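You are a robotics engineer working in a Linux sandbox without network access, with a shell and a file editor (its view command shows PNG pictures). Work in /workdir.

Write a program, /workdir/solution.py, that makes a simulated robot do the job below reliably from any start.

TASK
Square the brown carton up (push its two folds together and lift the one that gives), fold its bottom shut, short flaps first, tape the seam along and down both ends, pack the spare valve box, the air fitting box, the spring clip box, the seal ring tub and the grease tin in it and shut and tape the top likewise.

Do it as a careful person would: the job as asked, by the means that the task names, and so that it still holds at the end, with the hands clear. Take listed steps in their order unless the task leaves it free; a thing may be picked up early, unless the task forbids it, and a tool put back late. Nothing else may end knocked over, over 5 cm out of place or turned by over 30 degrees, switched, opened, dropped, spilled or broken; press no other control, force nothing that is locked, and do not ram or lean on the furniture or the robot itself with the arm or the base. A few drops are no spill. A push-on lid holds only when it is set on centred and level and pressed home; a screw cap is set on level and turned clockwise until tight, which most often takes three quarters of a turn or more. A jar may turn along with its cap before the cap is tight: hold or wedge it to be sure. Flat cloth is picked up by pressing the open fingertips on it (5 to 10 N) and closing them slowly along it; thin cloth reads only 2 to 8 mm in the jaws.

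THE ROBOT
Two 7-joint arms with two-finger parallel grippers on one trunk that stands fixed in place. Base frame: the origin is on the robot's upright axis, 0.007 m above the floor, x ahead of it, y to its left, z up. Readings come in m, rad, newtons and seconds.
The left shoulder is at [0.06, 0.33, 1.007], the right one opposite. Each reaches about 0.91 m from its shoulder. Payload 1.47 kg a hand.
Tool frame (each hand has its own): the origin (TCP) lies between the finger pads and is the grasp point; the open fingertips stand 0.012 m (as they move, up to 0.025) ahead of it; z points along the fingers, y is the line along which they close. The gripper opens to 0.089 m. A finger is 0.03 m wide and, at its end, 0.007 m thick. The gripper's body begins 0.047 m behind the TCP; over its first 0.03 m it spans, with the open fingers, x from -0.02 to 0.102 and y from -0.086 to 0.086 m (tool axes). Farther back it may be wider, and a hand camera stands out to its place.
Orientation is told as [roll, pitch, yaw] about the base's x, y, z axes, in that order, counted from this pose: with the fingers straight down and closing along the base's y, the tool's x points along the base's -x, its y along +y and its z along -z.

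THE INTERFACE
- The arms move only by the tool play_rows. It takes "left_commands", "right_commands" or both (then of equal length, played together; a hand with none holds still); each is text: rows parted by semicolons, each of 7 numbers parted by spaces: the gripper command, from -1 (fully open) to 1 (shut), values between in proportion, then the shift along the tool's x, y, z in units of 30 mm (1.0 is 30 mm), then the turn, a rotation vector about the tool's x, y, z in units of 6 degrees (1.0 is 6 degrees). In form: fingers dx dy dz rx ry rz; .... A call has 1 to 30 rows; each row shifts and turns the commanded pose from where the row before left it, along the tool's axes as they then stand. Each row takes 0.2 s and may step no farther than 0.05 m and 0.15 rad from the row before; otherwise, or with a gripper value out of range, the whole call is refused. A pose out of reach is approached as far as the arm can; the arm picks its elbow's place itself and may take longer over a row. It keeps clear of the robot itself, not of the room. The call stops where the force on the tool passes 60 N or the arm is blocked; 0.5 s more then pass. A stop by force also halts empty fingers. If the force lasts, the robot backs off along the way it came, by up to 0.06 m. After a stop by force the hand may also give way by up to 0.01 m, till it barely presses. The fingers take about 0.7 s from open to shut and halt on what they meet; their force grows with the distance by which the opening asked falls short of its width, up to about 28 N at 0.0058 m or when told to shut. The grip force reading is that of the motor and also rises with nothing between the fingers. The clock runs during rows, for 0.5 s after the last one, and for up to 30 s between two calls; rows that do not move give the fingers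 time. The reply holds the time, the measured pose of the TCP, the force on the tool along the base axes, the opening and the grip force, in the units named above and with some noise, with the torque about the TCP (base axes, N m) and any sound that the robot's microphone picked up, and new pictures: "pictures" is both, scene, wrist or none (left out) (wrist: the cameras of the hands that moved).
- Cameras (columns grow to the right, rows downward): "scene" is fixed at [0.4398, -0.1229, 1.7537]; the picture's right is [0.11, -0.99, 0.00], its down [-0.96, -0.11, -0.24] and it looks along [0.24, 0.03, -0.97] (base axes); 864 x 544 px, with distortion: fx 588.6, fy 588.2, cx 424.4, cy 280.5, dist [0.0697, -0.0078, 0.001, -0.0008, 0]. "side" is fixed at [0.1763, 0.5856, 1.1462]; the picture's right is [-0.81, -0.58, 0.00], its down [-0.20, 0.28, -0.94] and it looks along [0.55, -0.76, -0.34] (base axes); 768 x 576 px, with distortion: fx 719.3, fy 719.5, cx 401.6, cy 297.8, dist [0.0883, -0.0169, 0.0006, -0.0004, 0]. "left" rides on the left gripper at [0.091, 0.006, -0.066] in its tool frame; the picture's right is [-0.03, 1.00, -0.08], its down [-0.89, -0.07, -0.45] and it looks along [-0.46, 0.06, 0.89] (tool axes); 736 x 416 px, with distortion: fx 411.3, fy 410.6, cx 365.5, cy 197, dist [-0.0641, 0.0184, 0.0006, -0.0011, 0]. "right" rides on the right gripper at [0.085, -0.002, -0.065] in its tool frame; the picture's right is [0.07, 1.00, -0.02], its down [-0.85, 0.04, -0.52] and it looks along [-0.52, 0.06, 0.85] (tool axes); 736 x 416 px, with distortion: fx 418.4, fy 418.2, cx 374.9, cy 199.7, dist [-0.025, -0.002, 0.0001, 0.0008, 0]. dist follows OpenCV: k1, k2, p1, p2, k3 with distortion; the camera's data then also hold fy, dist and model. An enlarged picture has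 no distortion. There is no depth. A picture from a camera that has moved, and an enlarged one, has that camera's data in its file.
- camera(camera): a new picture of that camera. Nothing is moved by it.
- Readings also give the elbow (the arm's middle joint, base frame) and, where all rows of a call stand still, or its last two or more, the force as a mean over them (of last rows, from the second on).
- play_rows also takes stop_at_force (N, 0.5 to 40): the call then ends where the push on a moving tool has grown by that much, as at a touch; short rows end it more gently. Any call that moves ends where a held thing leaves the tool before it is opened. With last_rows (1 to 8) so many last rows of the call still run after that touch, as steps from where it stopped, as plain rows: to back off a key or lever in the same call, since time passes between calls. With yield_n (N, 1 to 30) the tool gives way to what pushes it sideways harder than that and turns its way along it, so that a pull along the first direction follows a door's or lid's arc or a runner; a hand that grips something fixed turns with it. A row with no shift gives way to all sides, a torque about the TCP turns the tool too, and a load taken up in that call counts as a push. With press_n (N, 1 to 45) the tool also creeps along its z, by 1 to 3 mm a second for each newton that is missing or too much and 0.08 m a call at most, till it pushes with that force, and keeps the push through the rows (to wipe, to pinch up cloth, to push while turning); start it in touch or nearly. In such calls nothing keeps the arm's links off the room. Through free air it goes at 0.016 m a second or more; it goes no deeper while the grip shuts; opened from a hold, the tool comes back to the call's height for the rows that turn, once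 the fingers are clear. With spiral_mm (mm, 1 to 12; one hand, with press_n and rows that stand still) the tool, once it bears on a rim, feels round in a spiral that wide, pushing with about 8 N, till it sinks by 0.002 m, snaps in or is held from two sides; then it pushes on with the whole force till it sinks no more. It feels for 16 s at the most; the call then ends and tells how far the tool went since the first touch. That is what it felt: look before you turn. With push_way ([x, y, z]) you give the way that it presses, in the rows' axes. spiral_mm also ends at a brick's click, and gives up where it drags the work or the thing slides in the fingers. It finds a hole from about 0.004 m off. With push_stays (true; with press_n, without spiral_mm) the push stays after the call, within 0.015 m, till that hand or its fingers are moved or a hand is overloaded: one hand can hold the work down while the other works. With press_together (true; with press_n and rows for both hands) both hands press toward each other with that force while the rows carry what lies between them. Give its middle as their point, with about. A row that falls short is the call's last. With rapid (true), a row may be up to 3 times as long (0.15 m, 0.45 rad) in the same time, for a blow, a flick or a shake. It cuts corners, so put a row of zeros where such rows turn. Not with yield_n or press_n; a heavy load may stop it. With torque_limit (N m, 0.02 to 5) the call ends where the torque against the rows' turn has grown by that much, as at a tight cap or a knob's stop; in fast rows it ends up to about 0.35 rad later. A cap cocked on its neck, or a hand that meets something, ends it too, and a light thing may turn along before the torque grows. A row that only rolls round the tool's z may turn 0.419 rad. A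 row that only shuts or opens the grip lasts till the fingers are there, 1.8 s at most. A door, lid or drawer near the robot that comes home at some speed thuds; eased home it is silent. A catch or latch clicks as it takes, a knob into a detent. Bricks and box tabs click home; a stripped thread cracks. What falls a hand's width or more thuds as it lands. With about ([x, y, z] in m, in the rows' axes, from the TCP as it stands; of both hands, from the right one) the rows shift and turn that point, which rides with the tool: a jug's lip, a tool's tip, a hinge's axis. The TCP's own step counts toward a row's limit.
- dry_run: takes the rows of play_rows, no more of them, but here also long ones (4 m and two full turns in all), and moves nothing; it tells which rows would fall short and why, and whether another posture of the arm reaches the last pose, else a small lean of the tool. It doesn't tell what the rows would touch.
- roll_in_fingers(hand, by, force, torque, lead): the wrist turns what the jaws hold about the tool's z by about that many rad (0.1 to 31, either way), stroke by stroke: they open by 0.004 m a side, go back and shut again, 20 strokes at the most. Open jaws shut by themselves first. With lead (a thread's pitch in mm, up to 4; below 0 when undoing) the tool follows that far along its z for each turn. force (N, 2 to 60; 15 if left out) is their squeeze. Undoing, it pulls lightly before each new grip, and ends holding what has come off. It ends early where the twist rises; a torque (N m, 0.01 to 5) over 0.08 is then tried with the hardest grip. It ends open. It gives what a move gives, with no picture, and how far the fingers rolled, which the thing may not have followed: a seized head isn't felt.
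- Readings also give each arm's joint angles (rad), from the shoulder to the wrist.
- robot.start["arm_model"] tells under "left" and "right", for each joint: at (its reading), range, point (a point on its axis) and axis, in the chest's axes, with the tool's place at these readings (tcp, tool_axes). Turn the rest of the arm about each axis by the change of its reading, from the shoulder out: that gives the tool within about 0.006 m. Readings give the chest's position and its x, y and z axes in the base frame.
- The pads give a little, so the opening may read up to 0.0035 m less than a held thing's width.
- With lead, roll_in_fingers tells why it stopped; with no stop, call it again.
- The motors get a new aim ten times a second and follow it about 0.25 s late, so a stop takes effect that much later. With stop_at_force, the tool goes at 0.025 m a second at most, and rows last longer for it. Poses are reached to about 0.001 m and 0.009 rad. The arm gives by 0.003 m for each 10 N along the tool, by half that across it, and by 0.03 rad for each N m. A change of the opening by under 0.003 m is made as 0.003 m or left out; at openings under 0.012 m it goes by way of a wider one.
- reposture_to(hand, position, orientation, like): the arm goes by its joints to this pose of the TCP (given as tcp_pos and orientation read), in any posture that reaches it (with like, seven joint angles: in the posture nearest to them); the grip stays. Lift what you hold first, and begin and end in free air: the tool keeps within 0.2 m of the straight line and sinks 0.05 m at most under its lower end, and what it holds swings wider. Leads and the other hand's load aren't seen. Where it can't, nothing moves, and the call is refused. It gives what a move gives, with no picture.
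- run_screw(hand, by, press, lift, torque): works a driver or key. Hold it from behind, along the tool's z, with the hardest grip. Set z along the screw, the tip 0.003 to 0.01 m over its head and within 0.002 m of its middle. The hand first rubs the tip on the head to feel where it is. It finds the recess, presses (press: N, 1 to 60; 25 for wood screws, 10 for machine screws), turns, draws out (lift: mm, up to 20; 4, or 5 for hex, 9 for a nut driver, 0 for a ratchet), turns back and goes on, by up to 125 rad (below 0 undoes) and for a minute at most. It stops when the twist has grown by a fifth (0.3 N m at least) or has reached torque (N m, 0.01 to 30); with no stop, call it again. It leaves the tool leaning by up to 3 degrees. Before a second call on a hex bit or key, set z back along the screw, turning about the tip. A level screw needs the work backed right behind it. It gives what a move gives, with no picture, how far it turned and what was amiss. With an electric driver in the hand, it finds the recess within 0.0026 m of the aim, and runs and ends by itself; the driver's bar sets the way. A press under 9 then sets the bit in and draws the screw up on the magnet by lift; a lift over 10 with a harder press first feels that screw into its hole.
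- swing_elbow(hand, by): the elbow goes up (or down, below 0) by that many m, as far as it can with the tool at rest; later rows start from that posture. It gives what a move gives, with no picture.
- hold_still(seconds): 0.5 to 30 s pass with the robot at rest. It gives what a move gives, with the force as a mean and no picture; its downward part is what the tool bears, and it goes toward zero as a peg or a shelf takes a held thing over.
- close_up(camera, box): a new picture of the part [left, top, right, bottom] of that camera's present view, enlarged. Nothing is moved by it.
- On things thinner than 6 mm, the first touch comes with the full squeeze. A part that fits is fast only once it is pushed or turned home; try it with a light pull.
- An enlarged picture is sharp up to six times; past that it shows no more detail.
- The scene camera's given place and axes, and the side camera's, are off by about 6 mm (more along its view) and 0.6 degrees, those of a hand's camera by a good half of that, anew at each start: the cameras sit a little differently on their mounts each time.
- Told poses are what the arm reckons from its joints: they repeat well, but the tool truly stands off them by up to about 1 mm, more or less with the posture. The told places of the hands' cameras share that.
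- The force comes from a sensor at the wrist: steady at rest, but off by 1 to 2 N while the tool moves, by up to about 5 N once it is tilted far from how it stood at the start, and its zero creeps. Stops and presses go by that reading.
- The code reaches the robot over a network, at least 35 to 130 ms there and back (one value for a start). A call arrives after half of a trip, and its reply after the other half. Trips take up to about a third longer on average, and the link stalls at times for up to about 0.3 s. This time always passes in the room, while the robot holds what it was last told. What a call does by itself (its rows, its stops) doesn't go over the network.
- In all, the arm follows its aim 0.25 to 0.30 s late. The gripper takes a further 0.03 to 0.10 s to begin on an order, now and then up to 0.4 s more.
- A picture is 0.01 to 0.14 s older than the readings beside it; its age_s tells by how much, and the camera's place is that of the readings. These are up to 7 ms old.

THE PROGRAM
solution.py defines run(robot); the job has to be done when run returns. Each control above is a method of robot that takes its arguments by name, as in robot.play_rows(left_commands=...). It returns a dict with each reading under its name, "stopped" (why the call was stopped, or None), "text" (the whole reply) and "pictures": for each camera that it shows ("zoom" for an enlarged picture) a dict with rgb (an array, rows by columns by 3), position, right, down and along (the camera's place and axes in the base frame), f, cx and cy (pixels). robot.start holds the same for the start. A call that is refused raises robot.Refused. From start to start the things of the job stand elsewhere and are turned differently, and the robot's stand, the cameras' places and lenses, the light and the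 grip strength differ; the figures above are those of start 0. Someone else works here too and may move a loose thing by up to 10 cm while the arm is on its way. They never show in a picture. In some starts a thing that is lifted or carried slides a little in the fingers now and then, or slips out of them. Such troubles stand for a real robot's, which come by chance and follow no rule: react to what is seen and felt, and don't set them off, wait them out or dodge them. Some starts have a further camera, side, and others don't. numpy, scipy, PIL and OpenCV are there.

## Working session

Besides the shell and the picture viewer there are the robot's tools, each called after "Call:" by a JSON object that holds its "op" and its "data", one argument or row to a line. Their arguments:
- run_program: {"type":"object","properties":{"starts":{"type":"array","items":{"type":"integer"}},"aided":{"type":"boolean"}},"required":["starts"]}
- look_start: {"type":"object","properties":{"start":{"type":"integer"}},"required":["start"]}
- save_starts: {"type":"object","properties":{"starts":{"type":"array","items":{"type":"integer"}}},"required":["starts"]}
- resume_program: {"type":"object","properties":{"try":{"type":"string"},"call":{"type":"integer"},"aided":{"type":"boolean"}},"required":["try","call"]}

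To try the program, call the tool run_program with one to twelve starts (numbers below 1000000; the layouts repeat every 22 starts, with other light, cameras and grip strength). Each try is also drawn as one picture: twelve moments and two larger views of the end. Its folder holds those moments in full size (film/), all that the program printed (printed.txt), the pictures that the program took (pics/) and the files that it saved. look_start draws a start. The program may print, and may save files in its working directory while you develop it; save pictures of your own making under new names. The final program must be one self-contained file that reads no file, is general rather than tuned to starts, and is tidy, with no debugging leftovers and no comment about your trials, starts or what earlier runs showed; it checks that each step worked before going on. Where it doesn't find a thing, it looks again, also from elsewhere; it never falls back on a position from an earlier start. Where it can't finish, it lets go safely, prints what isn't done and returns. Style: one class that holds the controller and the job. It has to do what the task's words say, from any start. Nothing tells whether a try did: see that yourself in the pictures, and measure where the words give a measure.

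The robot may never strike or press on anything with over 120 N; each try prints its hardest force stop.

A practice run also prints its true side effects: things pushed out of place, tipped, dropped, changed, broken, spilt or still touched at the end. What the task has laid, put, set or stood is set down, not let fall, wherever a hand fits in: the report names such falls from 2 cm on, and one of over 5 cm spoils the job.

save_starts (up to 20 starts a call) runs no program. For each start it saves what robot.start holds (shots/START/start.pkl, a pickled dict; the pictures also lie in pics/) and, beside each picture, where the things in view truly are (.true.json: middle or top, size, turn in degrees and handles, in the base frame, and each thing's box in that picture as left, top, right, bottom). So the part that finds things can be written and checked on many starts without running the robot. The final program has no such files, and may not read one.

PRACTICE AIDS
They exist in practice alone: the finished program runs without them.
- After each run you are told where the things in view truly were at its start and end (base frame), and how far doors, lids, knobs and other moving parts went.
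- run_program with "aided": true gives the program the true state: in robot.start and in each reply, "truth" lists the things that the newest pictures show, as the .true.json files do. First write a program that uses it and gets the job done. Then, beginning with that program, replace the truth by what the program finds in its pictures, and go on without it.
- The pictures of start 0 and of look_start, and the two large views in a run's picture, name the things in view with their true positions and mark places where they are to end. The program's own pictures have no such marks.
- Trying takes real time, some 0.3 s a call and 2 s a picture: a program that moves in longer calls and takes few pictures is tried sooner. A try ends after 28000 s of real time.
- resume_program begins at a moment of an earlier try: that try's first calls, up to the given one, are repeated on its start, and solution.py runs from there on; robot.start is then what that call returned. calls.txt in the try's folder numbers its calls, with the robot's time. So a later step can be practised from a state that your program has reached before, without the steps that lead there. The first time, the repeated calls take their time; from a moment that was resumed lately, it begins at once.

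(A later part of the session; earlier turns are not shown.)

```bash
cd /workdir && cat src/a_head.py src/b_ctl.py
```

```text
"""Squares up a carton, shuts and tapes its bottom, packs five items, and shuts and tapes its top.

Lengths are in metres and angles in degrees. A pose is a pair: position and rotation matrix. A heading is a
level direction, counted from the base's x axis.
"""
import itertools

import cv2
import numpy as np
from scipy.optimize import least_squares
from scipy.spatial import KDTree
from scipy.spatial.transform import Rotation

X, Y, Z = np.eye(3)
DOWN = np.diag([-1.0, 1.0, -1.0])
RING = np.array([(np.cos(angle), np.sin(angle), 0) for angle in np.arange(48) * np.pi / 24])
HANDS = ("left", "right")

# The robot.
OPEN = 0.0888
STIFFNESS = 1150.0  # N/m at the tool
TIP = np.array([0, 0, 0.024])  # the end of the shut fingers, in the tool frame
LENS = np.array([0.088, 0, -0.066])
PITCHES = (10, 25, 40)  # at which the left hand can take an item from the table
POSTURE_PIN = [0.19, 0.87, 1.08, 1.91, -1.95, 1.31, 0.54]
POSTURE_TAPE = [-0.73, 0.6, 0.9, 1.3, 0.46, 1.1, 1.87]
POSTURE_TIP = {"left": [0.45, 0.46, -0.33, 2.03, 2.11, 1.19, -2.25],
               "right": [0.16, 0.8, -0.72, 1.69, 1.83, 1.86, -2.08]}

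# The carton: half its inside length and width, its board and flaps, and the height of its walls' middle
# over the table in each of the three ways in which it rests.
HALF_LENGTH, HALF_WIDTH, BOARD, FLAP = 0.12, 0.085, 0.0036, 0.086
HALF_HEIGHT = 0.0505  # from the walls' middle to the hinge of a long flap
SHORT_DROP = 0.004  # how much lower the short flaps are hinged
ON_SIDE, ON_FLAPS, ON_BOTTOM = 0.0886, 0.1365, 0.0525
ACROSS, ASKEW = 90, 150  # headings of its length: for work from both ends, and for folding, packing and taping

# The tape gun's frame: the origin is the roller's middle, x points from the handle toward the roller, and z is
# up while the gun lies on its side.
GUN_HALF_WIDTH = 0.029
GUN_GRIP, GUN_PITCH = np.array([-0.190, 0.033, 0.002]), 38
GUN_MIDDLE = np.array([-0.1415, 0.0505, 0])
GUN_HUB, HUB_RADIUS = np.array([-0.105, 0.0595, 0.029]), 0.0352
GUN_HANDLE, HANDLE_SIZE = np.array([-0.229, 0.033, 0]), (0.132, 0.02, 0.028)
ROLLER = 0.0115
GUN_GIVE = 0.0014  # m/N by which the wrist gives to a push on the roller square to the handle

# Colours: a range of hues and the least saturation, in a picture that is balanced to show the table white.
BROWN, RED = ((15, 43), 0.22), ((-25, 14), 0.18)
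YELLOW, GREEN, BLUE = ((38, 70), 0.15), ((100, 190), 0.11), ((200, 245), 0.25)

# The items in the order of packing. size: usual length, width and height. slot: where it is set down, along and
# across the carton. turn, pitch: how the hand stands there. lead: how far ahead of its middle it is gripped.
# sweep: how far along and at what pitch the fingers then push it over to the wall, where they do not fit when open.
ITEMS = {
    "spare valve box": dict(size=(0.095, 0.046, 0.038), round=False, colour=BLUE,
                            slot=(0.054, -0.002), turn=0, pitch=4, lead=0.014, sweep=(0.047, 4)),
    "spring clip box": dict(size=(0.080, 0.044, 0.030), round=False, colour=GREEN,
                            slot=(-0.057, -0.002), turn=0, pitch=23, lead=-0.020, sweep=(-0.060, 30)),
    "seal ring tub": dict(size=(0.050, 0.050, 0.040), round=True, colour=None,
                          slot=(0.011, 0.007), turn=47, pitch=19, lead=0, sweep=None),
    "air fitting box": dict(size=(0.075, 0.050, 0.034), round=False, colour=YELLOW,
                            slot=(-0.064, 0.032), turn=34, pitch=30, lead=-0.012, sweep=None),
    "grease tin": dict(size=(0.052, 0.052, 0.032), round=True, colour=RED,
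                       slot=(0.074, 0.015), turn=-33, pitch=-14, lead=0, sweep=None),
}


def unit(vector):
    return np.asarray(vector, float) / np.linalg.norm(vector)


def sin(angle):
    return np.sin(np.radians(angle))


def cos(angle):
    return np.cos(np.radians(angle))


def wrap(angle):
    return (angle + 180) % 360 - 180


def level(heading):
    return np.array([cos(heading), sin(heading), 0])


def heading_of(vector):
    return np.degrees(np.arctan2(vector[1], vector[0]))


def turn(axis, angle):
    return Rotation.from_rotvec(unit(axis) * np.radians(angle)).as_matrix()


def tool(heading, pitch=0, roll=0):
    """Fingers down and the camera toward heading; pitch swings the fingers that way, roll to the left of it."""
    return turn(Z, heading) @ turn(X, roll) @ turn(Y, -pitch) @ np.diag([1.0, -1.0, -1.0])


def placed(point, rotation, spot=TIP):
    """The pose that brings a spot of the tool to a point."""
    return point - rotation @ spot, rotation


def shifted(pose, by):
    return pose[0] + by, pose[1]


def resting(hand):
    """The pose in which an arm is up and out of the way, and its camera overlooks its side of the table."""
    return np.array([0.52, 0.24 if hand == "left" else -0.47, 1.27]), tool(0, 37)


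def grip_on_gun(x=0, y=0, z=0, sag=0):
    """The hand's pose in the gun's frame, after the gun has slid, and has sagged about the fingertips."""
    return placed(GUN_GRIP + [x, y, z] + tool(0, GUN_PITCH) @ TIP, tool(0, GUN_PITCH + sag))


def viewing(point, heading, slant, distance):
    """The pose in which a hand's camera looks at a point from a distance; slant counts from straight down."""
    return placed(point + distance * (cos(slant) * Z - sin(slant) * level(heading)), tool(heading, slant + 31), LENS)


def touching(point, normal, rotation):
    """The pose in which the shut fingers just touch a surface at a point."""
    way = -rotation.T @ normal
    corner = np.append(np.clip(4 * way[:2], -1, 1) * [0.010, 0.002], TIP[2] - 0.005)
    return placed(point, rotation, corner + 0.005 * way)


def distance_to(thing, points):
    """How far points are from an upright box or cylinder."""
    local = (np.atleast_2d(points) - thing["foot"]) @ turn(Z, thing["heading"])
    half = np.array(thing["size"][:2]) / 2
    if thing["round"]:
        aside = np.linalg.norm(local[:, :2], axis=1) - half[0]
    else:
        beyond = np.abs(local[:, :2]) - half
        aside = np.linalg.norm(np.maximum(beyond, 0), axis=1) + np.minimum(beyond.max(axis=1), 0)
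    return np.maximum(aside, local[:, 2] - thing["size"][2])


def outline_of(thing):
    """Points round the foot of an upright box or cylinder."""
    points = RING if thing["round"] else RING / np.abs(RING).max(axis=1, keepdims=True)
    return thing["foot"] + (points * thing["size"] / 2) @ turn(Z, thing["heading"]).T


def hand_points(pose, opening):
    """The outermost points of a hand: fingers, knuckles, body, camera and wrist."""
    spots = []
    for side in (1, -1):
        for x in (-0.0155, 0, 0.0155):
            spots += [(x, side * (opening / 2 + 0.0065), 0.022), (x, side * (opening / 2 + 0.0125), 0.008),
                      (x, side * opening / 2, 0.022)]
        spots += [(0, side * (0.054 + 0.38 * opening), -0.055), (-0.056, side * 0.017, -0.082),
                  (0.11, side * 0.021, -0.07), (0, side * 0.05, -0.16), (side * 0.05, 0, -0.16)]
    return pose[0] + np.array(spots) @ pose[1].T


def project(picture, points):
    """The pixels at which a picture shows points."""
    axes = np.array([picture["right"], picture["down"], picture["along"]])
    local = (points - np.asarray(picture["position"])) @ axes.T
    x, y = local[..., 0] / local[..., 2], local[..., 1] / local[..., 2]
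    k1, k2, p1, p2, k3 = picture.get("dist", np.zeros(5))
    r2 = x * x + y * y
    gain = 1 + r2 * (k1 + r2 * (k2 + r2 * k3))
    u = x * gain + 2 * p1 * x * y + p2 * (r2 + 2 * x * x)
    v = y * gain + p1 * (r2 + 2 * y * y) + 2 * p2 * x * y
    return np.stack([picture["f"] * u + picture["cx"], picture.get("fy", picture["f"]) * v + picture["cy"]], -1)


def rays(picture, pixels):
    """The directions in which a picture's pixels look."""
    lens = np.array([[picture["f"], 0, picture["cx"]], [0, picture.get("fy", picture["f"]), picture["cy"]], [0, 0, 1]])
    pixels = np.asarray(pixels, float).reshape(-1, 1, 2)
    flat = cv2.undistortPoints(pixels, lens, np.asarray(picture.get("dist", np.zeros(5)), float)).reshape(-1, 2)
    return flat @ np.array([picture["right"], picture["down"]]) + picture["along"]


def on_level(picture, pixels, height):
    """The points at a height that a picture shows at pixels."""
    ways = rays(picture, pixels)
    return picture["position"] + ways * (height - picture["position"][2]) / ways[:, 2:]


def remounted(picture, error):
    """A picture with its camera shifted and turned (in rad) along its own axes."""
    axes = np.array([picture["right"], picture["down"], picture["along"]])
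    right, down, along = Rotation.from_rotvec(error[3:]).as_matrix() @ axes
    return dict(picture, position=picture["position"] + error[:3] @ axes, right=right, down=down, along=along)


def mount_error(pictures):
    """The shift and turn of a camera with which its rays to the features that its pictures share come to meet."""
    sift, pairs = cv2.SIFT_create(contrastThreshold=0.015), {}
    features = [sift.detectAndCompute(cv2.cvtColor(picture["rgb"], cv2.COLOR_RGB2GRAY), None) for picture in pictures]
    for a, b in itertools.combinations(range(len(pictures)), 2):
        pixels = [(features[a][0][best.queryIdx].pt, features[b][0][best.trainIdx].pt)
                  for best, second in cv2.BFMatcher().knnMatch(features[a][1], features[b][1], 2)
                  if best.distance < 0.75 * second.distance]
        if pixels:
            pairs[a, b] = np.array(pixels) - 0.25  # SIFT tells its places a quarter of a pixel too far on
    spread = np.repeat([0.0035, 0.006], 3)

    def misses(error, slack):
        views, terms = [remounted(picture, error) for picture in pictures], [0.3 * error / spread]
        for (a, b), pixels in pairs.items():
            base = unit(views[a]["position"] - views[b]["position"])
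            ways = np.array([rays(views[a], pixels[:, 0]), rays(views[b], pixels[:, 1])])
            normals = np.cross(ways, base)
            gaps = views[a]["f"] * np.sum(normals[0] * ways[1], axis=1) / np.linalg.norm(normals, axis=(0, 2))
            terms.append(gaps / np.hypot(slack, gaps))
        return np.concatenate(terms)

    error = np.zeros(6)
    for slack in (6, 2, 0.7):
        error = least_squares(misses, error, args=(slack,), x_scale=spread).x
    return error


def sample(picture, pixels):
    """The colours at a grid of pixels, with the table's colour as white."""
    return cv2.remap(picture["balanced"], pixels.astype(np.float32), None, cv2.INTER_LINEAR,
                     borderMode=cv2.BORDER_REPLICATE)


def in_view(picture, pixels, margin=3):
    return np.all((pixels > margin) & (pixels < np.array(picture["rgb"].shape[1::-1]) - 1 - margin), axis=-1)


def coloured(colours, hues, saturation):
    """Which of a grid of colours lie in a range of hues and are saturated enough."""
    hue, strength, value = cv2.split(cv2.cvtColor(colours, cv2.COLOR_RGB2HSV))
    return ((hue - hues[0]) % 360 < hues[1] - hues[0]) & (strength > saturation) & (strength * value > 0.05)


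def patches(picture, hues, saturation):
    """The outlines of the patches of a colour, the largest first."""
    mask = cv2.morphologyEx(coloured(picture["balanced"], hues, saturation).astype(np.uint8), cv2.MORPH_CLOSE, None)
    cv2.drawContours(mask, cv2.findContours(mask, cv2.RETR_EXTERNAL, cv2.CHAIN_APPROX_NONE)[0], -1, 1, cv2.FILLED)
    mask = cv2.morphologyEx(mask, cv2.MORPH_OPEN, cv2.getStructuringElement(cv2.MORPH_ELLIPSE, (9, 9)))
    outlines = cv2.findContours(mask, cv2.RETR_EXTERNAL, cv2.CHAIN_APPROX_NONE)[0]
    return [sharpened(picture, outline[:, 0].astype(float), np.ptp)
            for outline in sorted(outlines, key=cv2.contourArea, reverse=True) if in_view(picture, outline).sum() > 45]


def sharpened(picture, outline, measure):
    """An outline, moved to where a measure of colour drops most steeply, and without the picture's border."""
    normals = (np.roll(outline, 3, axis=0) - np.roll(outline, -3, axis=0))[:, ::-1] * [1, -1]
    normals /= np.linalg.norm(normals, axis=1, keepdims=True) + 1e-9
    lines = outline[:, None] + np.arange(-3, 2.1, 0.2)[:, None] * normals[:, None]
    inner, outer = (measure(sample(picture, lines + by * normals[:, None]), axis=2) for by in (-1, 1))
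    return lines[np.arange(len(outline)), np.argmax(inner - outer, axis=1)][in_view(picture, outline)]


def corners_of(thing):
    """Points that span an upright box or cylinder."""
    foot = outline_of(thing) if thing["round"] else outline_of(thing)[6::12]
    return np.vstack([foot, foot + thing["size"][2] * Z])


def spread_of(picture, outline, height):
    """The middle, the length and width, and the heading of the rectangle round an outline at a height."""
    middle, sides, heading = cv2.minAreaRect(on_level(picture, outline, height)[:, :2].astype(np.float32))
    return middle, sorted(sides, reverse=True), heading + 90 * (sides[0] < sides[1])


def silhouette(picture, corners):
    """The polygon as which a picture, once rid of its distortion, shows a convex body."""
    pixels = project({**picture, "dist": np.zeros(5)}, corners)
    return pixels[cv2.convexHull(pixels.astype(np.float32), returnPoints=False)[:, 0]]


def fit_shape(sights, shape, guesses, spread):
    """Fits a convex body to outlines, each given with its picture.

    shape turns numbers into the body's corners; they are sought about each of the guesses, give or take spread.
    Returns the best numbers, and the share of the body's silhouette that the first outline bears out.
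    """
    sights = [(picture, project({**picture, "dist": np.zeros(5)}, picture["position"] + rays(picture, outline)))
              for picture, outline in sights if len(outline)]

    def misses(numbers, guess, slack):
        terms = [0.5 * (numbers - guess) / spread]
        for picture, outline in sights:
            polygon = silhouette(picture, shape(*numbers))
            normals = (np.roll(polygon, -1, axis=0) - polygon)[:, ::-1] * [1, -1]
            normals /= np.linalg.norm(normals, axis=1, keepdims=True)
            gaps = np.max(outline @ normals.T - np.sum(polygon * normals, axis=1), axis=1)
            terms.append(gaps / np.hypot(slack, gaps))
        return np.concatenate(terms)

    def fit(guess):
        numbers = np.array(guess, float)
        for slack in (25, 6, 1.5):
            numbers = least_squares(misses, numbers, args=(guess, slack), x_scale=spread, max_nfev=25).x
        polygon = silhouette(sights[0][0], shape(*numbers))
        rim = np.vstack([np.linspace(a, b, int(np.linalg.norm(b - a)) + 1)
                         for a, b in zip(polygon, np.roll(polygon, 1, axis=0))])
        gaps = KDTree(sights[0][1]).query(rim)[0]
        return numbers, np.mean(np.exp(-(gaps / (2.5 + len(rim) / 500)) ** 2))

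    return max(map(fit, guesses), key=lambda result: result[1]) if sights else (guesses[0], 0)


class CartonPacker:
    """The controller and the job. A step that cannot be done raises RuntimeError."""

    def __init__(self, robot):
        self.robot = robot
        self.now = robot.start
        self.arms = {hand: self.read_arm(hand) for hand in HANDS}
        self.aim = {hand: self.pose(hand) for hand in HANDS}
        self.opening = {hand: self.now[hand + "_opening"] for hand in HANDS}
        self.holding = {hand: False for hand in HANDS}
        self.sounds = []
        self.whites = {}  # the table's colour in each camera
        self.mounts = {hand: np.zeros(6) for hand in HANDS}  # the shift and turn by which each camera is off
        self.table = 0.76  # its height: a guess for the first look, then felt
        self.edges = []  # its front and left edge, each as an inward normal and a distance
        self.spot = np.array([0.63, -0.15, self.table])  # where on it the carton is worked on
        self.foot, self.heading, self.middle = None, ACROSS, ON_SIDE  # how the carton rests
        self.seam_held = False  # whether the left hand keeps the flaps down
        self.items = {}  # those that are on the table
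        self.packed = []
        self.gun = None  # the tape gun's pose on the table
        self.gun_home = None
        self.gun_in_hand = grip_on_gun()
        self.gun_as_gripped = None  # the slip that the camera tells while there is none
        self.gun_weight = None  # the force that the wrist reads while the gun touches nothing

    # ------------------------------------------------------------------------------------------------ kinematics

    def read_arm(self, hand):
        start = self.robot.start
        model = start["arm_model"][hand]
        axes, origin = np.array(start["chest axes"]), np.array(start["chest position"])
        return dict(at=np.array(model["at"]), range=np.array(model["range"]).T,
                    points=np.array(model["point"]) @ axes + origin,
                    axes=np.array([unit(axis) for axis in np.array(model["axis"]) @ axes]),
                    tcp=np.array(model["tcp"]) @ axes + origin,
                    rotation=Rotation.from_matrix((np.array(model["tool_axes"]) @ axes).T).as_matrix())

    def forward(self, hand, joints):
        """The tool's pose at these joint angles, and the Jacobian."""
        arm = self.arms[hand]
        turns = Rotation.from_rotvec(arm["axes"] * (joints - arm["at"])[:, None]).as_matrix()
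        rotation, shift = np.eye(3), np.zeros(3)
        points, axes = np.empty((7, 3)), np.empty((7, 3))
        for i in range(7):
            points[i], axes[i] = rotation @ arm["points"][i] + shift, rotation @ arm["axes"][i]
            rotation = rotation @ turns[i]
            shift = points[i] - rotation @ arm["points"][i]
        tcp = rotation @ arm["tcp"] + shift
        return (tcp, rotation @ arm["rotation"]), np.vstack([np.cross(axes, tcp - points).T, 0.3 * axes.T])

    def inverse(self, hand, pose, like=None):
        """Joint angles for a pose, near a posture; by default the one with the elbow up."""
        if like is None:
            side = 1 if hand == "left" else -1
            bearing = self.bearing(hand, pose[0])
            roll = wrap(heading_of(pose[1][:, 0]) - bearing)
            like = [-side * np.radians(bearing), 0.4, 0, 1.5, 0, 1.0, side * np.radians(roll)]
        joints = np.array(like, float)
        low, high = self.arms[hand]["range"]
        for _ in range(200):
            (tcp, rotation), jacobian = self.forward(hand, joints)
            error = np.append(pose[0] - tcp, 0.3 * Rotation.from_matrix(pose[1] @ rotation.T).as_rotvec())
            size = np.linalg.norm(error)
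            if size < 3e-4:
                return joints
            step = jacobian.T @ np.linalg.solve(jacobian @ jacobian.T + (1e-5 + 0.02 * size) * np.eye(6), error)
            joints = np.clip(joints + step * min(1, 0.4 / np.abs(step).max()), low + 0.02, high - 0.02)
        raise RuntimeError(f"the {hand} arm does not reach {np.round(pose[0], 3)}")

    def bearing(self, hand, point):
        return heading_of(point - self.arms[hand]["points"][0])

    def within_reach(self, hand, pose):
        """Whether the wrist is near enough to the shoulder in this pose."""
        along = pose[1][:, 2]
        wrist = pose[0] - 0.247 * along - self.arms[hand]["points"][0]
        return np.linalg.norm(wrist - 0.076 * unit(wrist - along * (wrist @ along))) < 0.632

    # ---------------------------------------------------------------------------------------------------- motion

    def call(self, control, **arguments):
        """Uses one of the robot's controls, takes in its reply, and checks that nothing held is lost."""
        reply = getattr(self.robot, control)(**arguments)
        if "left_tcp_pos" in reply:
            self.now = reply
        if reply.get("stopped") or "out of reach" in reply["text"]:
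            self.aim = {hand: self.pose(hand) for hand in HANDS}
        for line in reply["text"].splitlines():
            if line.startswith("heard:"):
                self.sounds += [sound.strip() for sound in line[6:].split(",")]
        for hand in HANDS:
            if self.holding[hand] and not self.has_hold(hand):
                self.holding[hand] = False
                self.aim[hand] = self.pose(hand)
                raise RuntimeError(f"what the {hand} hand held has slipped out")
        return reply

    def pose(self, hand):
        rotation = Rotation.from_euler("xyz", self.now[hand + "_orientation"]).as_matrix() @ DOWN
        return np.array(self.now[hand + "_tcp_pos"]), rotation

    def force(self, hand):
        return np.array(self.now[hand + "_wrist_force"])

    def has_hold(self, hand):
        return self.now[hand + "_opening"] > 0.004 and self.now[hand + "_finger_force"] > 1.5

    def move(self, speed=0.2, spin=40, **ways):
        """Takes the hands named (left=, right=) through a pose or a list of poses, in step.

        With stop_at_force, it returns whether a touch ended the move.
        """
        options = {key: ways.pop(key) for key in list(ways) if key not in HANDS}
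        ways = {hand: [way] if isinstance(way, tuple) else way for hand, way in ways.items()}
        steps, last = [], {hand: self.aim[hand] for hand in ways}
        for poses in zip(*ways.values()):
            goal = dict(zip(ways, poses))
            shifts = {hand: goal[hand][0] - last[hand][0] for hand in ways}
            turns = {hand: Rotation.from_matrix(last[hand][1].T @ goal[hand][1]).as_rotvec() for hand in ways}
            seconds = max(max(np.linalg.norm(shifts[hand]) / speed, np.degrees(np.linalg.norm(turns[hand])) / spin)
                          for hand in ways)
            for part in np.linspace(0, 1, int(seconds / 0.2) + 2)[1:]:
                steps.append({hand: (last[hand][0] + part * shifts[hand],
                                     last[hand][1] @ Rotation.from_rotvec(part * turns[hand]).as_matrix())
                              for hand in ways})
            last = goal
        for first in range(0, len(steps), 30):
            chunk = steps[first:first + 30]
            commands = {hand + "_commands": ";".join(self.row(hand, step[hand]) for step in chunk) for hand in ways}
            reply = self.call("play_rows", **commands, **options)
            if "out of reach" in reply["text"]:
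                raise RuntimeError("a pose was out of reach")
            if not reply["stopped"]:
                continue
            if "left the tool" not in reply["stopped"]:
                if "stop_at_force" in options:
                    return True
                raise RuntimeError("a move was stopped: " + reply["stopped"])
            done = np.argmin([sum(np.linalg.norm(step[hand][0] - self.aim[hand][0])
                                  + 0.1 * np.linalg.norm(step[hand][1] - self.aim[hand][1]) for hand in ways)
                              for step in chunk])
            rest = {hand: [step[hand] for step in steps[first + done:]] for hand in ways}
            return self.move(speed, spin, **rest, **options)
        return False

    def row(self, hand, pose):
        """The row that takes a hand on from its aim to a pose, which becomes its aim."""
        position, rotation = self.aim[hand]
        self.aim[hand] = pose
        numbers = [np.clip(1 - 2 * self.opening[hand] / OPEN, -1, 1), *(rotation.T @ (pose[0] - position) / 0.03),
                   *(Rotation.from_matrix(rotation.T @ pose[1]).as_rotvec(degrees=True) / 6)]
        return " ".join(f"{number:.5f}" for number in numbers)

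    def move_pairs(self, pairs, **options):
        return self.move(left=[pair[0] for pair in pairs], right=[pair[1] for pair in pairs], **options)

    def shift(self, hand, *steps, **options):
        """Moves a hand by one vector after another."""
        return self.move(**{hand: [shifted(self.aim[hand], by) for by in np.cumsum(steps, axis=0)]}, **options)

    def fingers(self, hand, opening):
        self.opening[hand] = opening
        self.move(**{hand: self.aim[hand]})

    def travel(self, hand, pose, like=None):
        """Takes an arm through free air to a pose, in a chosen posture."""
        if all(np.allclose(new, old, atol=0.01) for new, old in zip(pose, self.aim[hand])):
            return
        goal = self.inverse(hand, pose, like)
        for parts in (1, 3, 8):
            start = np.array(self.now[hand + "_joint angles"])
            try:
                for part in range(1, parts + 1):
                    joints = start + (goal - start) * part / parts
                    self.reposture(hand, pose if part == parts else self.forward(hand, joints)[0], joints)
                return
            except self.robot.Refused:
                continue
        raise RuntimeError(f"the {hand} arm found no way to {np.round(pose[0], 3)}")

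    def reposture(self, hand, pose, joints):
        for _ in range(3):
            reply = self.call("reposture_to", hand=hand, position=pose[0].tolist(), like=joints.tolist(),
                              orientation=Rotation.from_matrix(pose[1] @ DOWN).as_euler("xyz").tolist())
            self.aim[hand] = self.pose(hand)
            if not reply["stopped"]:
                return
            if "left the tool" not in reply["stopped"]:
                break
        raise RuntimeError("a move was stopped: " + reply["stopped"])

    def rest(self, hand):
        self.travel(hand, resting(hand))

    def drag(self, hand, top, to_edge, way):
        """Slides a thing by a vector: hooked behind its edge or, where that is too far off, by pressing on its top."""
        aside = abs(sin(self.bearing(hand, top) - heading_of(way)))
        hook = top - (to_edge + 0.009 + 0.016 * aside) * unit(way) - 0.007 * Z
        for point, pitch in itertools.product((hook, top), (20, 35, 45, 52, 58)):
            pose = touching(point, Z, tool(self.bearing(hand, point), pitch))
            if self.within_reach(hand, pose):
                break
        self.travel(hand, shifted(pose, 0.09 * Z))
        self.opening[hand] = 0.02
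        self.move(**{hand: shifted(pose, 0.05 * Z)}, speed=0.1)
        if self.move(**{hand: pose if point is hook else shifted(pose, -0.01 * Z)}, stop_at_force=3):
            self.shift(hand, -0.021 * Z, speed=0.04)
        self.shift(hand, way + 0.009 * unit(way), speed=0.07)
        self.shift(hand, 0.1 * Z)
```

```bash
cd /workdir && cat src/c_see.py
```

```text
    # --------------------------------------------------------------------------------- finding things in pictures

    def find_edges(self, pictures):
        """Finds the table's front and left edge: straight lines at its height, across which all pictures show a step."""
        def steps(heading, distances, stretch):
            points = distances[:, None, None] * level(heading) + stretch[:, None] * level(heading + 90) + self.table * Z
            total, count = 0, 1
            for picture in pictures:
                pixels = [project(picture, points + by * level(heading)) for by in (0.004, -0.004)]
                inner, outer = (np.log(sample(picture, side) + 0.02) for side in pixels)
                plain = (in_view(picture, pixels[1]) & (np.ptp([inner, outer], axis=3).max(axis=0) < 0.3))[..., None]
                total, count = total + plain * np.clip(inner - outer, -0.3, 0.3), count + plain
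            return np.percentile(np.linalg.norm(cv2.blur(total / count, (7, 3)), axis=2), 35, axis=1)

        twists, distances = np.arange(-12, 12.1, 1), np.arange(0.42, 0.6, 0.002)
        scores = np.array([steps(twist, distances, np.arange(-0.06, 0.3, 0.004) - 0.5 * sin(twist)) for twist in twists])
        row, column = np.unravel_index(scores.argmax(), scores.shape)
        twist, front = twists[row], distances[column]
        self.dbg0 = scores
        distances = level(twist - 90) @ [0.6, 0.22, 0] - np.arange(0, 0.4, 0.002)
        scores = steps(twist - 90, distances, front + np.arange(0.02, 0.36, 0.004))
        self.dbg = scores
        self.edges = [(level(twist), front), (level(twist - 90), distances[np.argmax(scores > 0.4 * scores.max())] - 0.004)]

    def find_item(self, picture, name):
        """An item as a picture shows it on the table, or None."""
        kind, found = ITEMS[name], []
        length, width, height = kind["size"]
        for outline in patches(picture, *kind["colour"]) if kind["colour"] else self.white_lids(picture, height):
            (x, y), sides, heading = spread_of(picture, outline, self.table + height / 2)
            if not (0.7 * length < sides[0] < 2.2 * length and self.inside_table(np.array([x, y, 0])) > -0.01):
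                continue
            for size in [kind["size"]] + [(length, height, width)] * (not kind["round"]):
                def item(x, y, heading, scale):
                    return dict(foot=np.array([x, y, self.table]), heading=heading, round=kind["round"],
                                size=np.multiply(size, (scale, scale, 1 if kind["round"] else scale)))

                def shape(*numbers):
                    corners = corners_of(item(*numbers))
                    return corners if kind["colour"] else corners[len(corners) // 2:]

                guesses = [(x, y, heading + twist, 1) for twist in ([0] if kind["round"] else (0, 45, 90, 135))]
                numbers, share = fit_shape([(picture, outline)], shape, guesses, (0.03, 0.03, 60, 0.04))
                if share > (0.7 if kind["colour"] else 0.5) and abs(numbers[3] - 1) < 0.18:
                    found.append(dict(item(*numbers), share=share - 0.2 * (size[1] < size[2])))
        return max(found, key=lambda item: item["share"], default=None)

    def white_lids(self, picture, height):
        """The outlines of the discs at a height that are colourless, and most clearly brighter than what is round them."""
        grid = np.mgrid[0.44:1:0.002, -0.5:0.55:0.002, 0:1].reshape(3, 280, -1).transpose(1, 2, 0) + (self.table + height) * Z
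        pixels = project(picture, grid)
        colours = sample(picture, pixels)
        brightness = np.log(colours.min(axis=2) + 0.02)
        white = (np.ptp(colours, axis=2) < 0.2 * colours.max(axis=2)) & in_view(picture, pixels)
        allowed = (cv2.blur(white * 1.0, (17, 17)) > 0.9) & (cv2.blur(brightness, (17, 17)) > -0.4) & (self.inside_table(grid) > 0)
        radii = np.arange(0.023, 0.028, 0.001)

        def around(offset):
            return cv2.warpAffine(brightness, np.column_stack([np.eye(2), -offset[1::-1] / 0.002]), brightness.shape[::-1])

        scores = allowed * np.array([np.mean([np.clip(around((radius - 0.002) * way) - around((radius + 0.002) * way), -0.1, 0.1)
                                              for way in RING[::2]], axis=0) for radius in radii])
        size, row, column = np.unravel_index(scores.argmax(), scores.shape)
        self.dbg = scores.max()
        return [sharpened(picture, project(picture, grid[row, column] + radii[size] * RING), np.min)] * int(scores.max() > 0.075)

    def fit_carton(self, pictures, shape, guesses, spread):
        """Fits a shape of the carton to what is brown in the pictures; it is sought about the largest patch too."""
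        sights = [(picture, patches(picture, *BROWN)) for picture in pictures]
        if not sights[0][1]:
            return None
        numbers, share = fit_shape([(picture, np.vstack(outlines)[::2]) for picture, outlines in sights if outlines],
                                   shape, guesses(sights[0][1][0].mean(axis=0)), spread)
        self.dbg = share, shape(*numbers)
        if share < 0.5:
            return None
        self.foot, self.heading = np.array([*numbers[:2], self.table]), numbers[2]
        return numbers[3]

    def find_sleeve(self, *pictures):
        """Finds the carton while it lies on a long wall; returns the angle by which it is open, or None."""
        def shape(x, y, heading, angle):
            rise = 2 * HALF_WIDTH * np.array([-cos(angle), 0, sin(angle)]) + BOARD * Z
            foot = np.array([(along * (HALF_LENGTH + BOARD * sin(angle) - 0.001), across * ON_FLAPS, BOARD)
                             for along in (1, -1) for across in (1, -1)])
            return [x, y, self.table] + np.vstack([foot, foot + rise]) @ turn(Z, heading).T

        def guesses(pixel):
            return [(*(on_level(pictures[0], pixel, self.table + 2 * HALF_WIDTH * sin(angle))[0]
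                       + HALF_WIDTH * cos(angle) * level(heading))[:2], heading, angle)
                    for heading in (65, 90, 115) for angle in (2, 35, 85)]

        return self.fit_carton(pictures, shape, guesses, (0.05, 0.05, 30, 30))

    def find_carton(self, picture, shut):
        """Finds the carton while it stands; returns by how much it is out of square, or None."""
        height = self.middle + (HALF_HEIGHT + BOARD / 2 if shut else ON_FLAPS - 0.002)

        def shape(x, y, heading, shear, splay):
            foot = np.array([along * (HALF_LENGTH + BOARD) * X + across * (HALF_WIDTH + BOARD) * level(90 + shear)
                             for along in (1, -1) for across in (1, -1)])
            return [x, y, self.table] + np.vstack([foot, foot * (1 + splay) + height * Z]) @ turn(Z, heading).T

        def guesses(pixel):
            x, y, _ = on_level(picture, pixel, self.table + height)[0]
            return [(*self.foot[:2], self.heading, 0, 0)] + [(x, y, self.heading + twist, 0, 0) for twist in (-40, 0, 40)]

        return self.fit_carton([picture], shape, guesses, (0.05, 0.05, 30, 0.5 if shut else 10, 0.02))

    def find_gun(self, picture):
        """The pose of the tape gun on the table, by its red hub and its red handle, or None."""
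        middle, hubs, handles = self.table + GUN_HALF_WIDTH, [], []

        def hub(x, y):
            return [x, y, middle + GUN_HUB[2]] + HUB_RADIUS * RING

        def handle(x, y, heading):
            return corners_of(dict(foot=[x, y, middle - HANDLE_SIZE[2] / 2], heading=heading, size=HANDLE_SIZE, round=False))

        for outline in patches(picture, *RED):
            place, (length, width), heading = spread_of(picture, outline, middle + 0.02)
            if 0.04 < length < 0.16 and width < 0.6 * length:
                handles.append(fit_shape([(picture, outline)], handle, [(*place, heading)], (0.05, 0.05, 30)))
            if 0.05 < length < 0.09:
                guesses = [place + by * level(heading + 90)[:2] for by in (0, 0.02, -0.02)]
                hubs.append(fit_shape([(picture, outline)], hub, guesses, (0.05, 0.05)))
        self.dbg = hubs, handles
        for (centre, share), ((x, y, heading), _) in itertools.product(sorted(hubs, key=lambda fit: -fit[1]), handles):
            # While the gun lies upside down, its side plate hides most of the hub.
            for twist, (flip, least_share) in itertools.product((0, 180), ((0, 0.4), (180, 0.22))):
                axes = turn(Z, heading + twist) @ turn(X, flip)
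                origin = np.append(centre - (axes @ GUN_HUB)[:2], middle)
                if share > least_share and np.all(np.abs(([x, y, middle] - origin) @ axes - GUN_HANDLE) < (0.07, 0.015, 1)):
                    return origin, axes
        return None

    def find_gun_in_hand(self, picture):
        """How far the gun seems to have slid and sagged in the fingers, by its hub, or None."""
        position, rotation = self.pose("right")

        def hub(*slip):
            place, axes = grip_on_gun(*slip)
            return position + (GUN_HUB + HUB_RADIUS * RING - place) @ axes @ rotation.T

        fits = [fit_shape([(picture, outline)], hub, [(0, 0, 0, 4)], (0.005, 0.002, 0.0003, 5))
                for outline in patches(picture, *RED)[:2]]
        slip, share = max(fits, key=lambda fit: fit[1], default=(None, 0))
        return slip if share > 0.2 else None

    def shows_tape(self, picture, places):
        """Whether a picture shows a band unlike the card to both sides at all these places, each along and down."""
        top, fine = self.middle + HALF_HEIGHT + BOARD / 2, np.arange(-0.004, 0.005, 0.001)
        contrasts = []
        for along, down in places:
            points = np.array([[self.at(along, across + by, top - down) for by in fine] for across in (-0.036, -0.012, 0.012, 0.036)])
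            bands = np.log(sample(picture, project(picture, points)).mean(axis=1) + 0.02)
            contrasts.append(np.linalg.norm([-0.5, 0.5, 0.5, -0.5] @ bands))
        self.dbg = contrasts
        return min(contrasts) > 0.05

    # --------------------------------------------------------------------------------------------------- looking

    def picture(self, camera, open_hand=True):
        """A picture with its camera's place corrected, and with a copy that is balanced to show the table white."""
        if camera in HANDS and open_hand and self.opening[camera] < OPEN:
            self.fingers(camera, OPEN)
        picture = self.call("camera", camera=camera)["pictures"][camera]
        if camera not in self.whites:
            pixels = project(picture, np.array([(x, y, self.table) for x in np.arange(0.55, 0.85, 0.01)
                                                for y in np.arange(-0.65, 0.3, 0.01)]))
            columns, rows = pixels[in_view(picture, pixels)].astype(int).T
            colours = picture["rgb"][rows, columns]
            paleness = colours.min(axis=1)
            self.whites[camera] = np.median(colours[paleness >= 0.85 * np.percentile(paleness, 85)], axis=0)
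        balanced = cv2.GaussianBlur((picture["rgb"] / self.whites[camera]).astype(np.float32), (0, 0), 0.8)
        return remounted(dict(picture, balanced=balanced), self.mounts.get(camera, np.zeros(6)))

    def pictures_from(self, hand, *poses):
        """Pictures from one pose after another, for as long as they are asked for; the scene camera's comes last."""
        for pose in poses:
            self.travel(hand, pose)
            yield self.picture(hand)
        self.rest(hand)
        yield self.picture("scene")

    def calibrate(self, hand):
        """Finds how far a hand's camera is off its given place, by views from several sides, which it returns."""
        point = np.array([0.64, 0.12 if hand == "left" else -0.42, self.table])
        views = ((45, 25, 0.5), (60, 0, 0.42), (0, -20, 0.36), (0, 0, 0.3), (0, 28, 0.34), (-60, 0, 0.42), (-45, 25, 0.5))
        poses = [viewing(point, *view) for view in views] + [resting(hand)]
        pictures = list(itertools.islice(self.pictures_from(hand, *poses), len(poses)))
        self.mounts[hand] = mount_error(pictures)
        return [remounted(picture, self.mounts[hand]) for picture in pictures]

    def look_for_items(self):
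        """Finds the items that are not yet packed."""
        missing = [name for name in ITEMS if name not in self.packed]
        views = ((0.78, 0.1, 0, 18), (0.58, 0.12, 0, 0), (0.7, 0.02, -50, 10), (0.68, 0.25, 50, 0))
        poses = [viewing(np.array([x, y, self.table]), heading, slant, 0.5) for x, y, heading, slant in views]
        for picture in self.pictures_from("left", resting("left"), *poses):
            found = {name: item for name in missing if (item := self.find_item(picture, name))}
            self.items.update(found)
            missing = [name for name in missing if name not in found]
            if not missing:
                return
        raise RuntimeError("not found: " + ", ".join(missing))

    def look_closely(self, hand, name, pose):
        """Measures an item from just short of a pose, and stays there; returns False if it has been moved."""
        near, before = shifted(pose, 0.03 * Z - 0.075 * pose[1][:, 2]), self.items[name]["foot"]
        self.travel(hand, near)
        item = self.find_item(self.picture(hand), name)
        if item and np.linalg.norm(item["foot"] - before) < 0.015:
            self.items[name] = item
            return True
        self.rest(hand)
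        self.look_for_items()
        if np.linalg.norm(self.items[name]["foot"] - before) > 0.005:
            return False
        self.travel(hand, near)
        return True

    def overlook_carton(self):
        """Pictures of the work spot from above, the first from straight above."""
        yield from self.pictures_from("right", (self.spot + [-0.05, -0.04, 0.52], tool(0, 33)),
                                      viewing(self.spot + 0.1 * Z, 50, 20, 0.5), resting("right"))
        raise RuntimeError("the carton was not found as it should be")

    def look_at_sleeve(self):
        """Finds the lying carton and returns how far it is open, which shows best from the left."""
        self.rest("left")
        for picture in self.overlook_carton():
            angle = self.find_sleeve(picture, self.picture("left"))
            if angle is not None:
                return angle

    def look_at_carton(self, shut):
        self.rest("left")
        for picture in self.overlook_carton():
            if self.find_carton(picture, shut) is not None:
                return picture

    def look_at_seam(self):
        """Finds the shut carton past the left hand, which holds it."""
        top = self.at(-0.02, 0, self.middle + HALF_HEIGHT)
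        pictures = self.pictures_from("right", viewing(top, 55, 28, 0.4), viewing(top, 35, 32, 0.44))
        if all(self.find_carton(picture, shut=True) is None for picture in pictures):
            raise RuntimeError("the carton was not found shut")

    def look_for_gun(self):
        views = ((0.8, -0.58, 0, 20), (0.68, -0.65, -40, 5), (0.75, -0.3, 35, 22))
        poses = [viewing(np.array([x, y, self.table]), heading, slant, 0.5) for x, y, heading, slant in views]
        for picture in self.pictures_from("right", resting("right"), *poses):
            self.gun = self.find_gun(picture)
            if self.gun:
                return
        raise RuntimeError("the tape gun was not found")

    def look_closely_at_gun(self):
        """Measures the gun from above its handle; returns whether it is still where it was."""
        self.travel("right", shifted(self.holding_gun(self.gun), 0.1 * Z))
        before, self.gun = self.gun, self.find_gun(self.picture("right"))
        return self.gun and np.linalg.norm(self.gun[0] - before[0]) < 0.025

    def tape_is_laid(self):
        """Whether tape is seen all along the seam and down both ends."""
        if not self.shows_tape(self.look_at_carton(shut=True), [(along, 0) for along in np.linspace(-0.11, 0.11, 12)]):
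            return False
        for hand, end, across, heading in (("left", 1, 0.11, -65), ("right", -1, -0.15, 62)):
            self.travel(hand, placed(self.at(0.265 * end + 0.015, across, self.middle + 0.25), tool(heading, 68), LENS))
            picture = self.picture(hand)
            self.rest(hand)
            if not self.shows_tape(picture, [(end * (HALF_LENGTH + BOARD), down) for down in (0.016, 0.032, 0.052)]):
                return False
        return True
```

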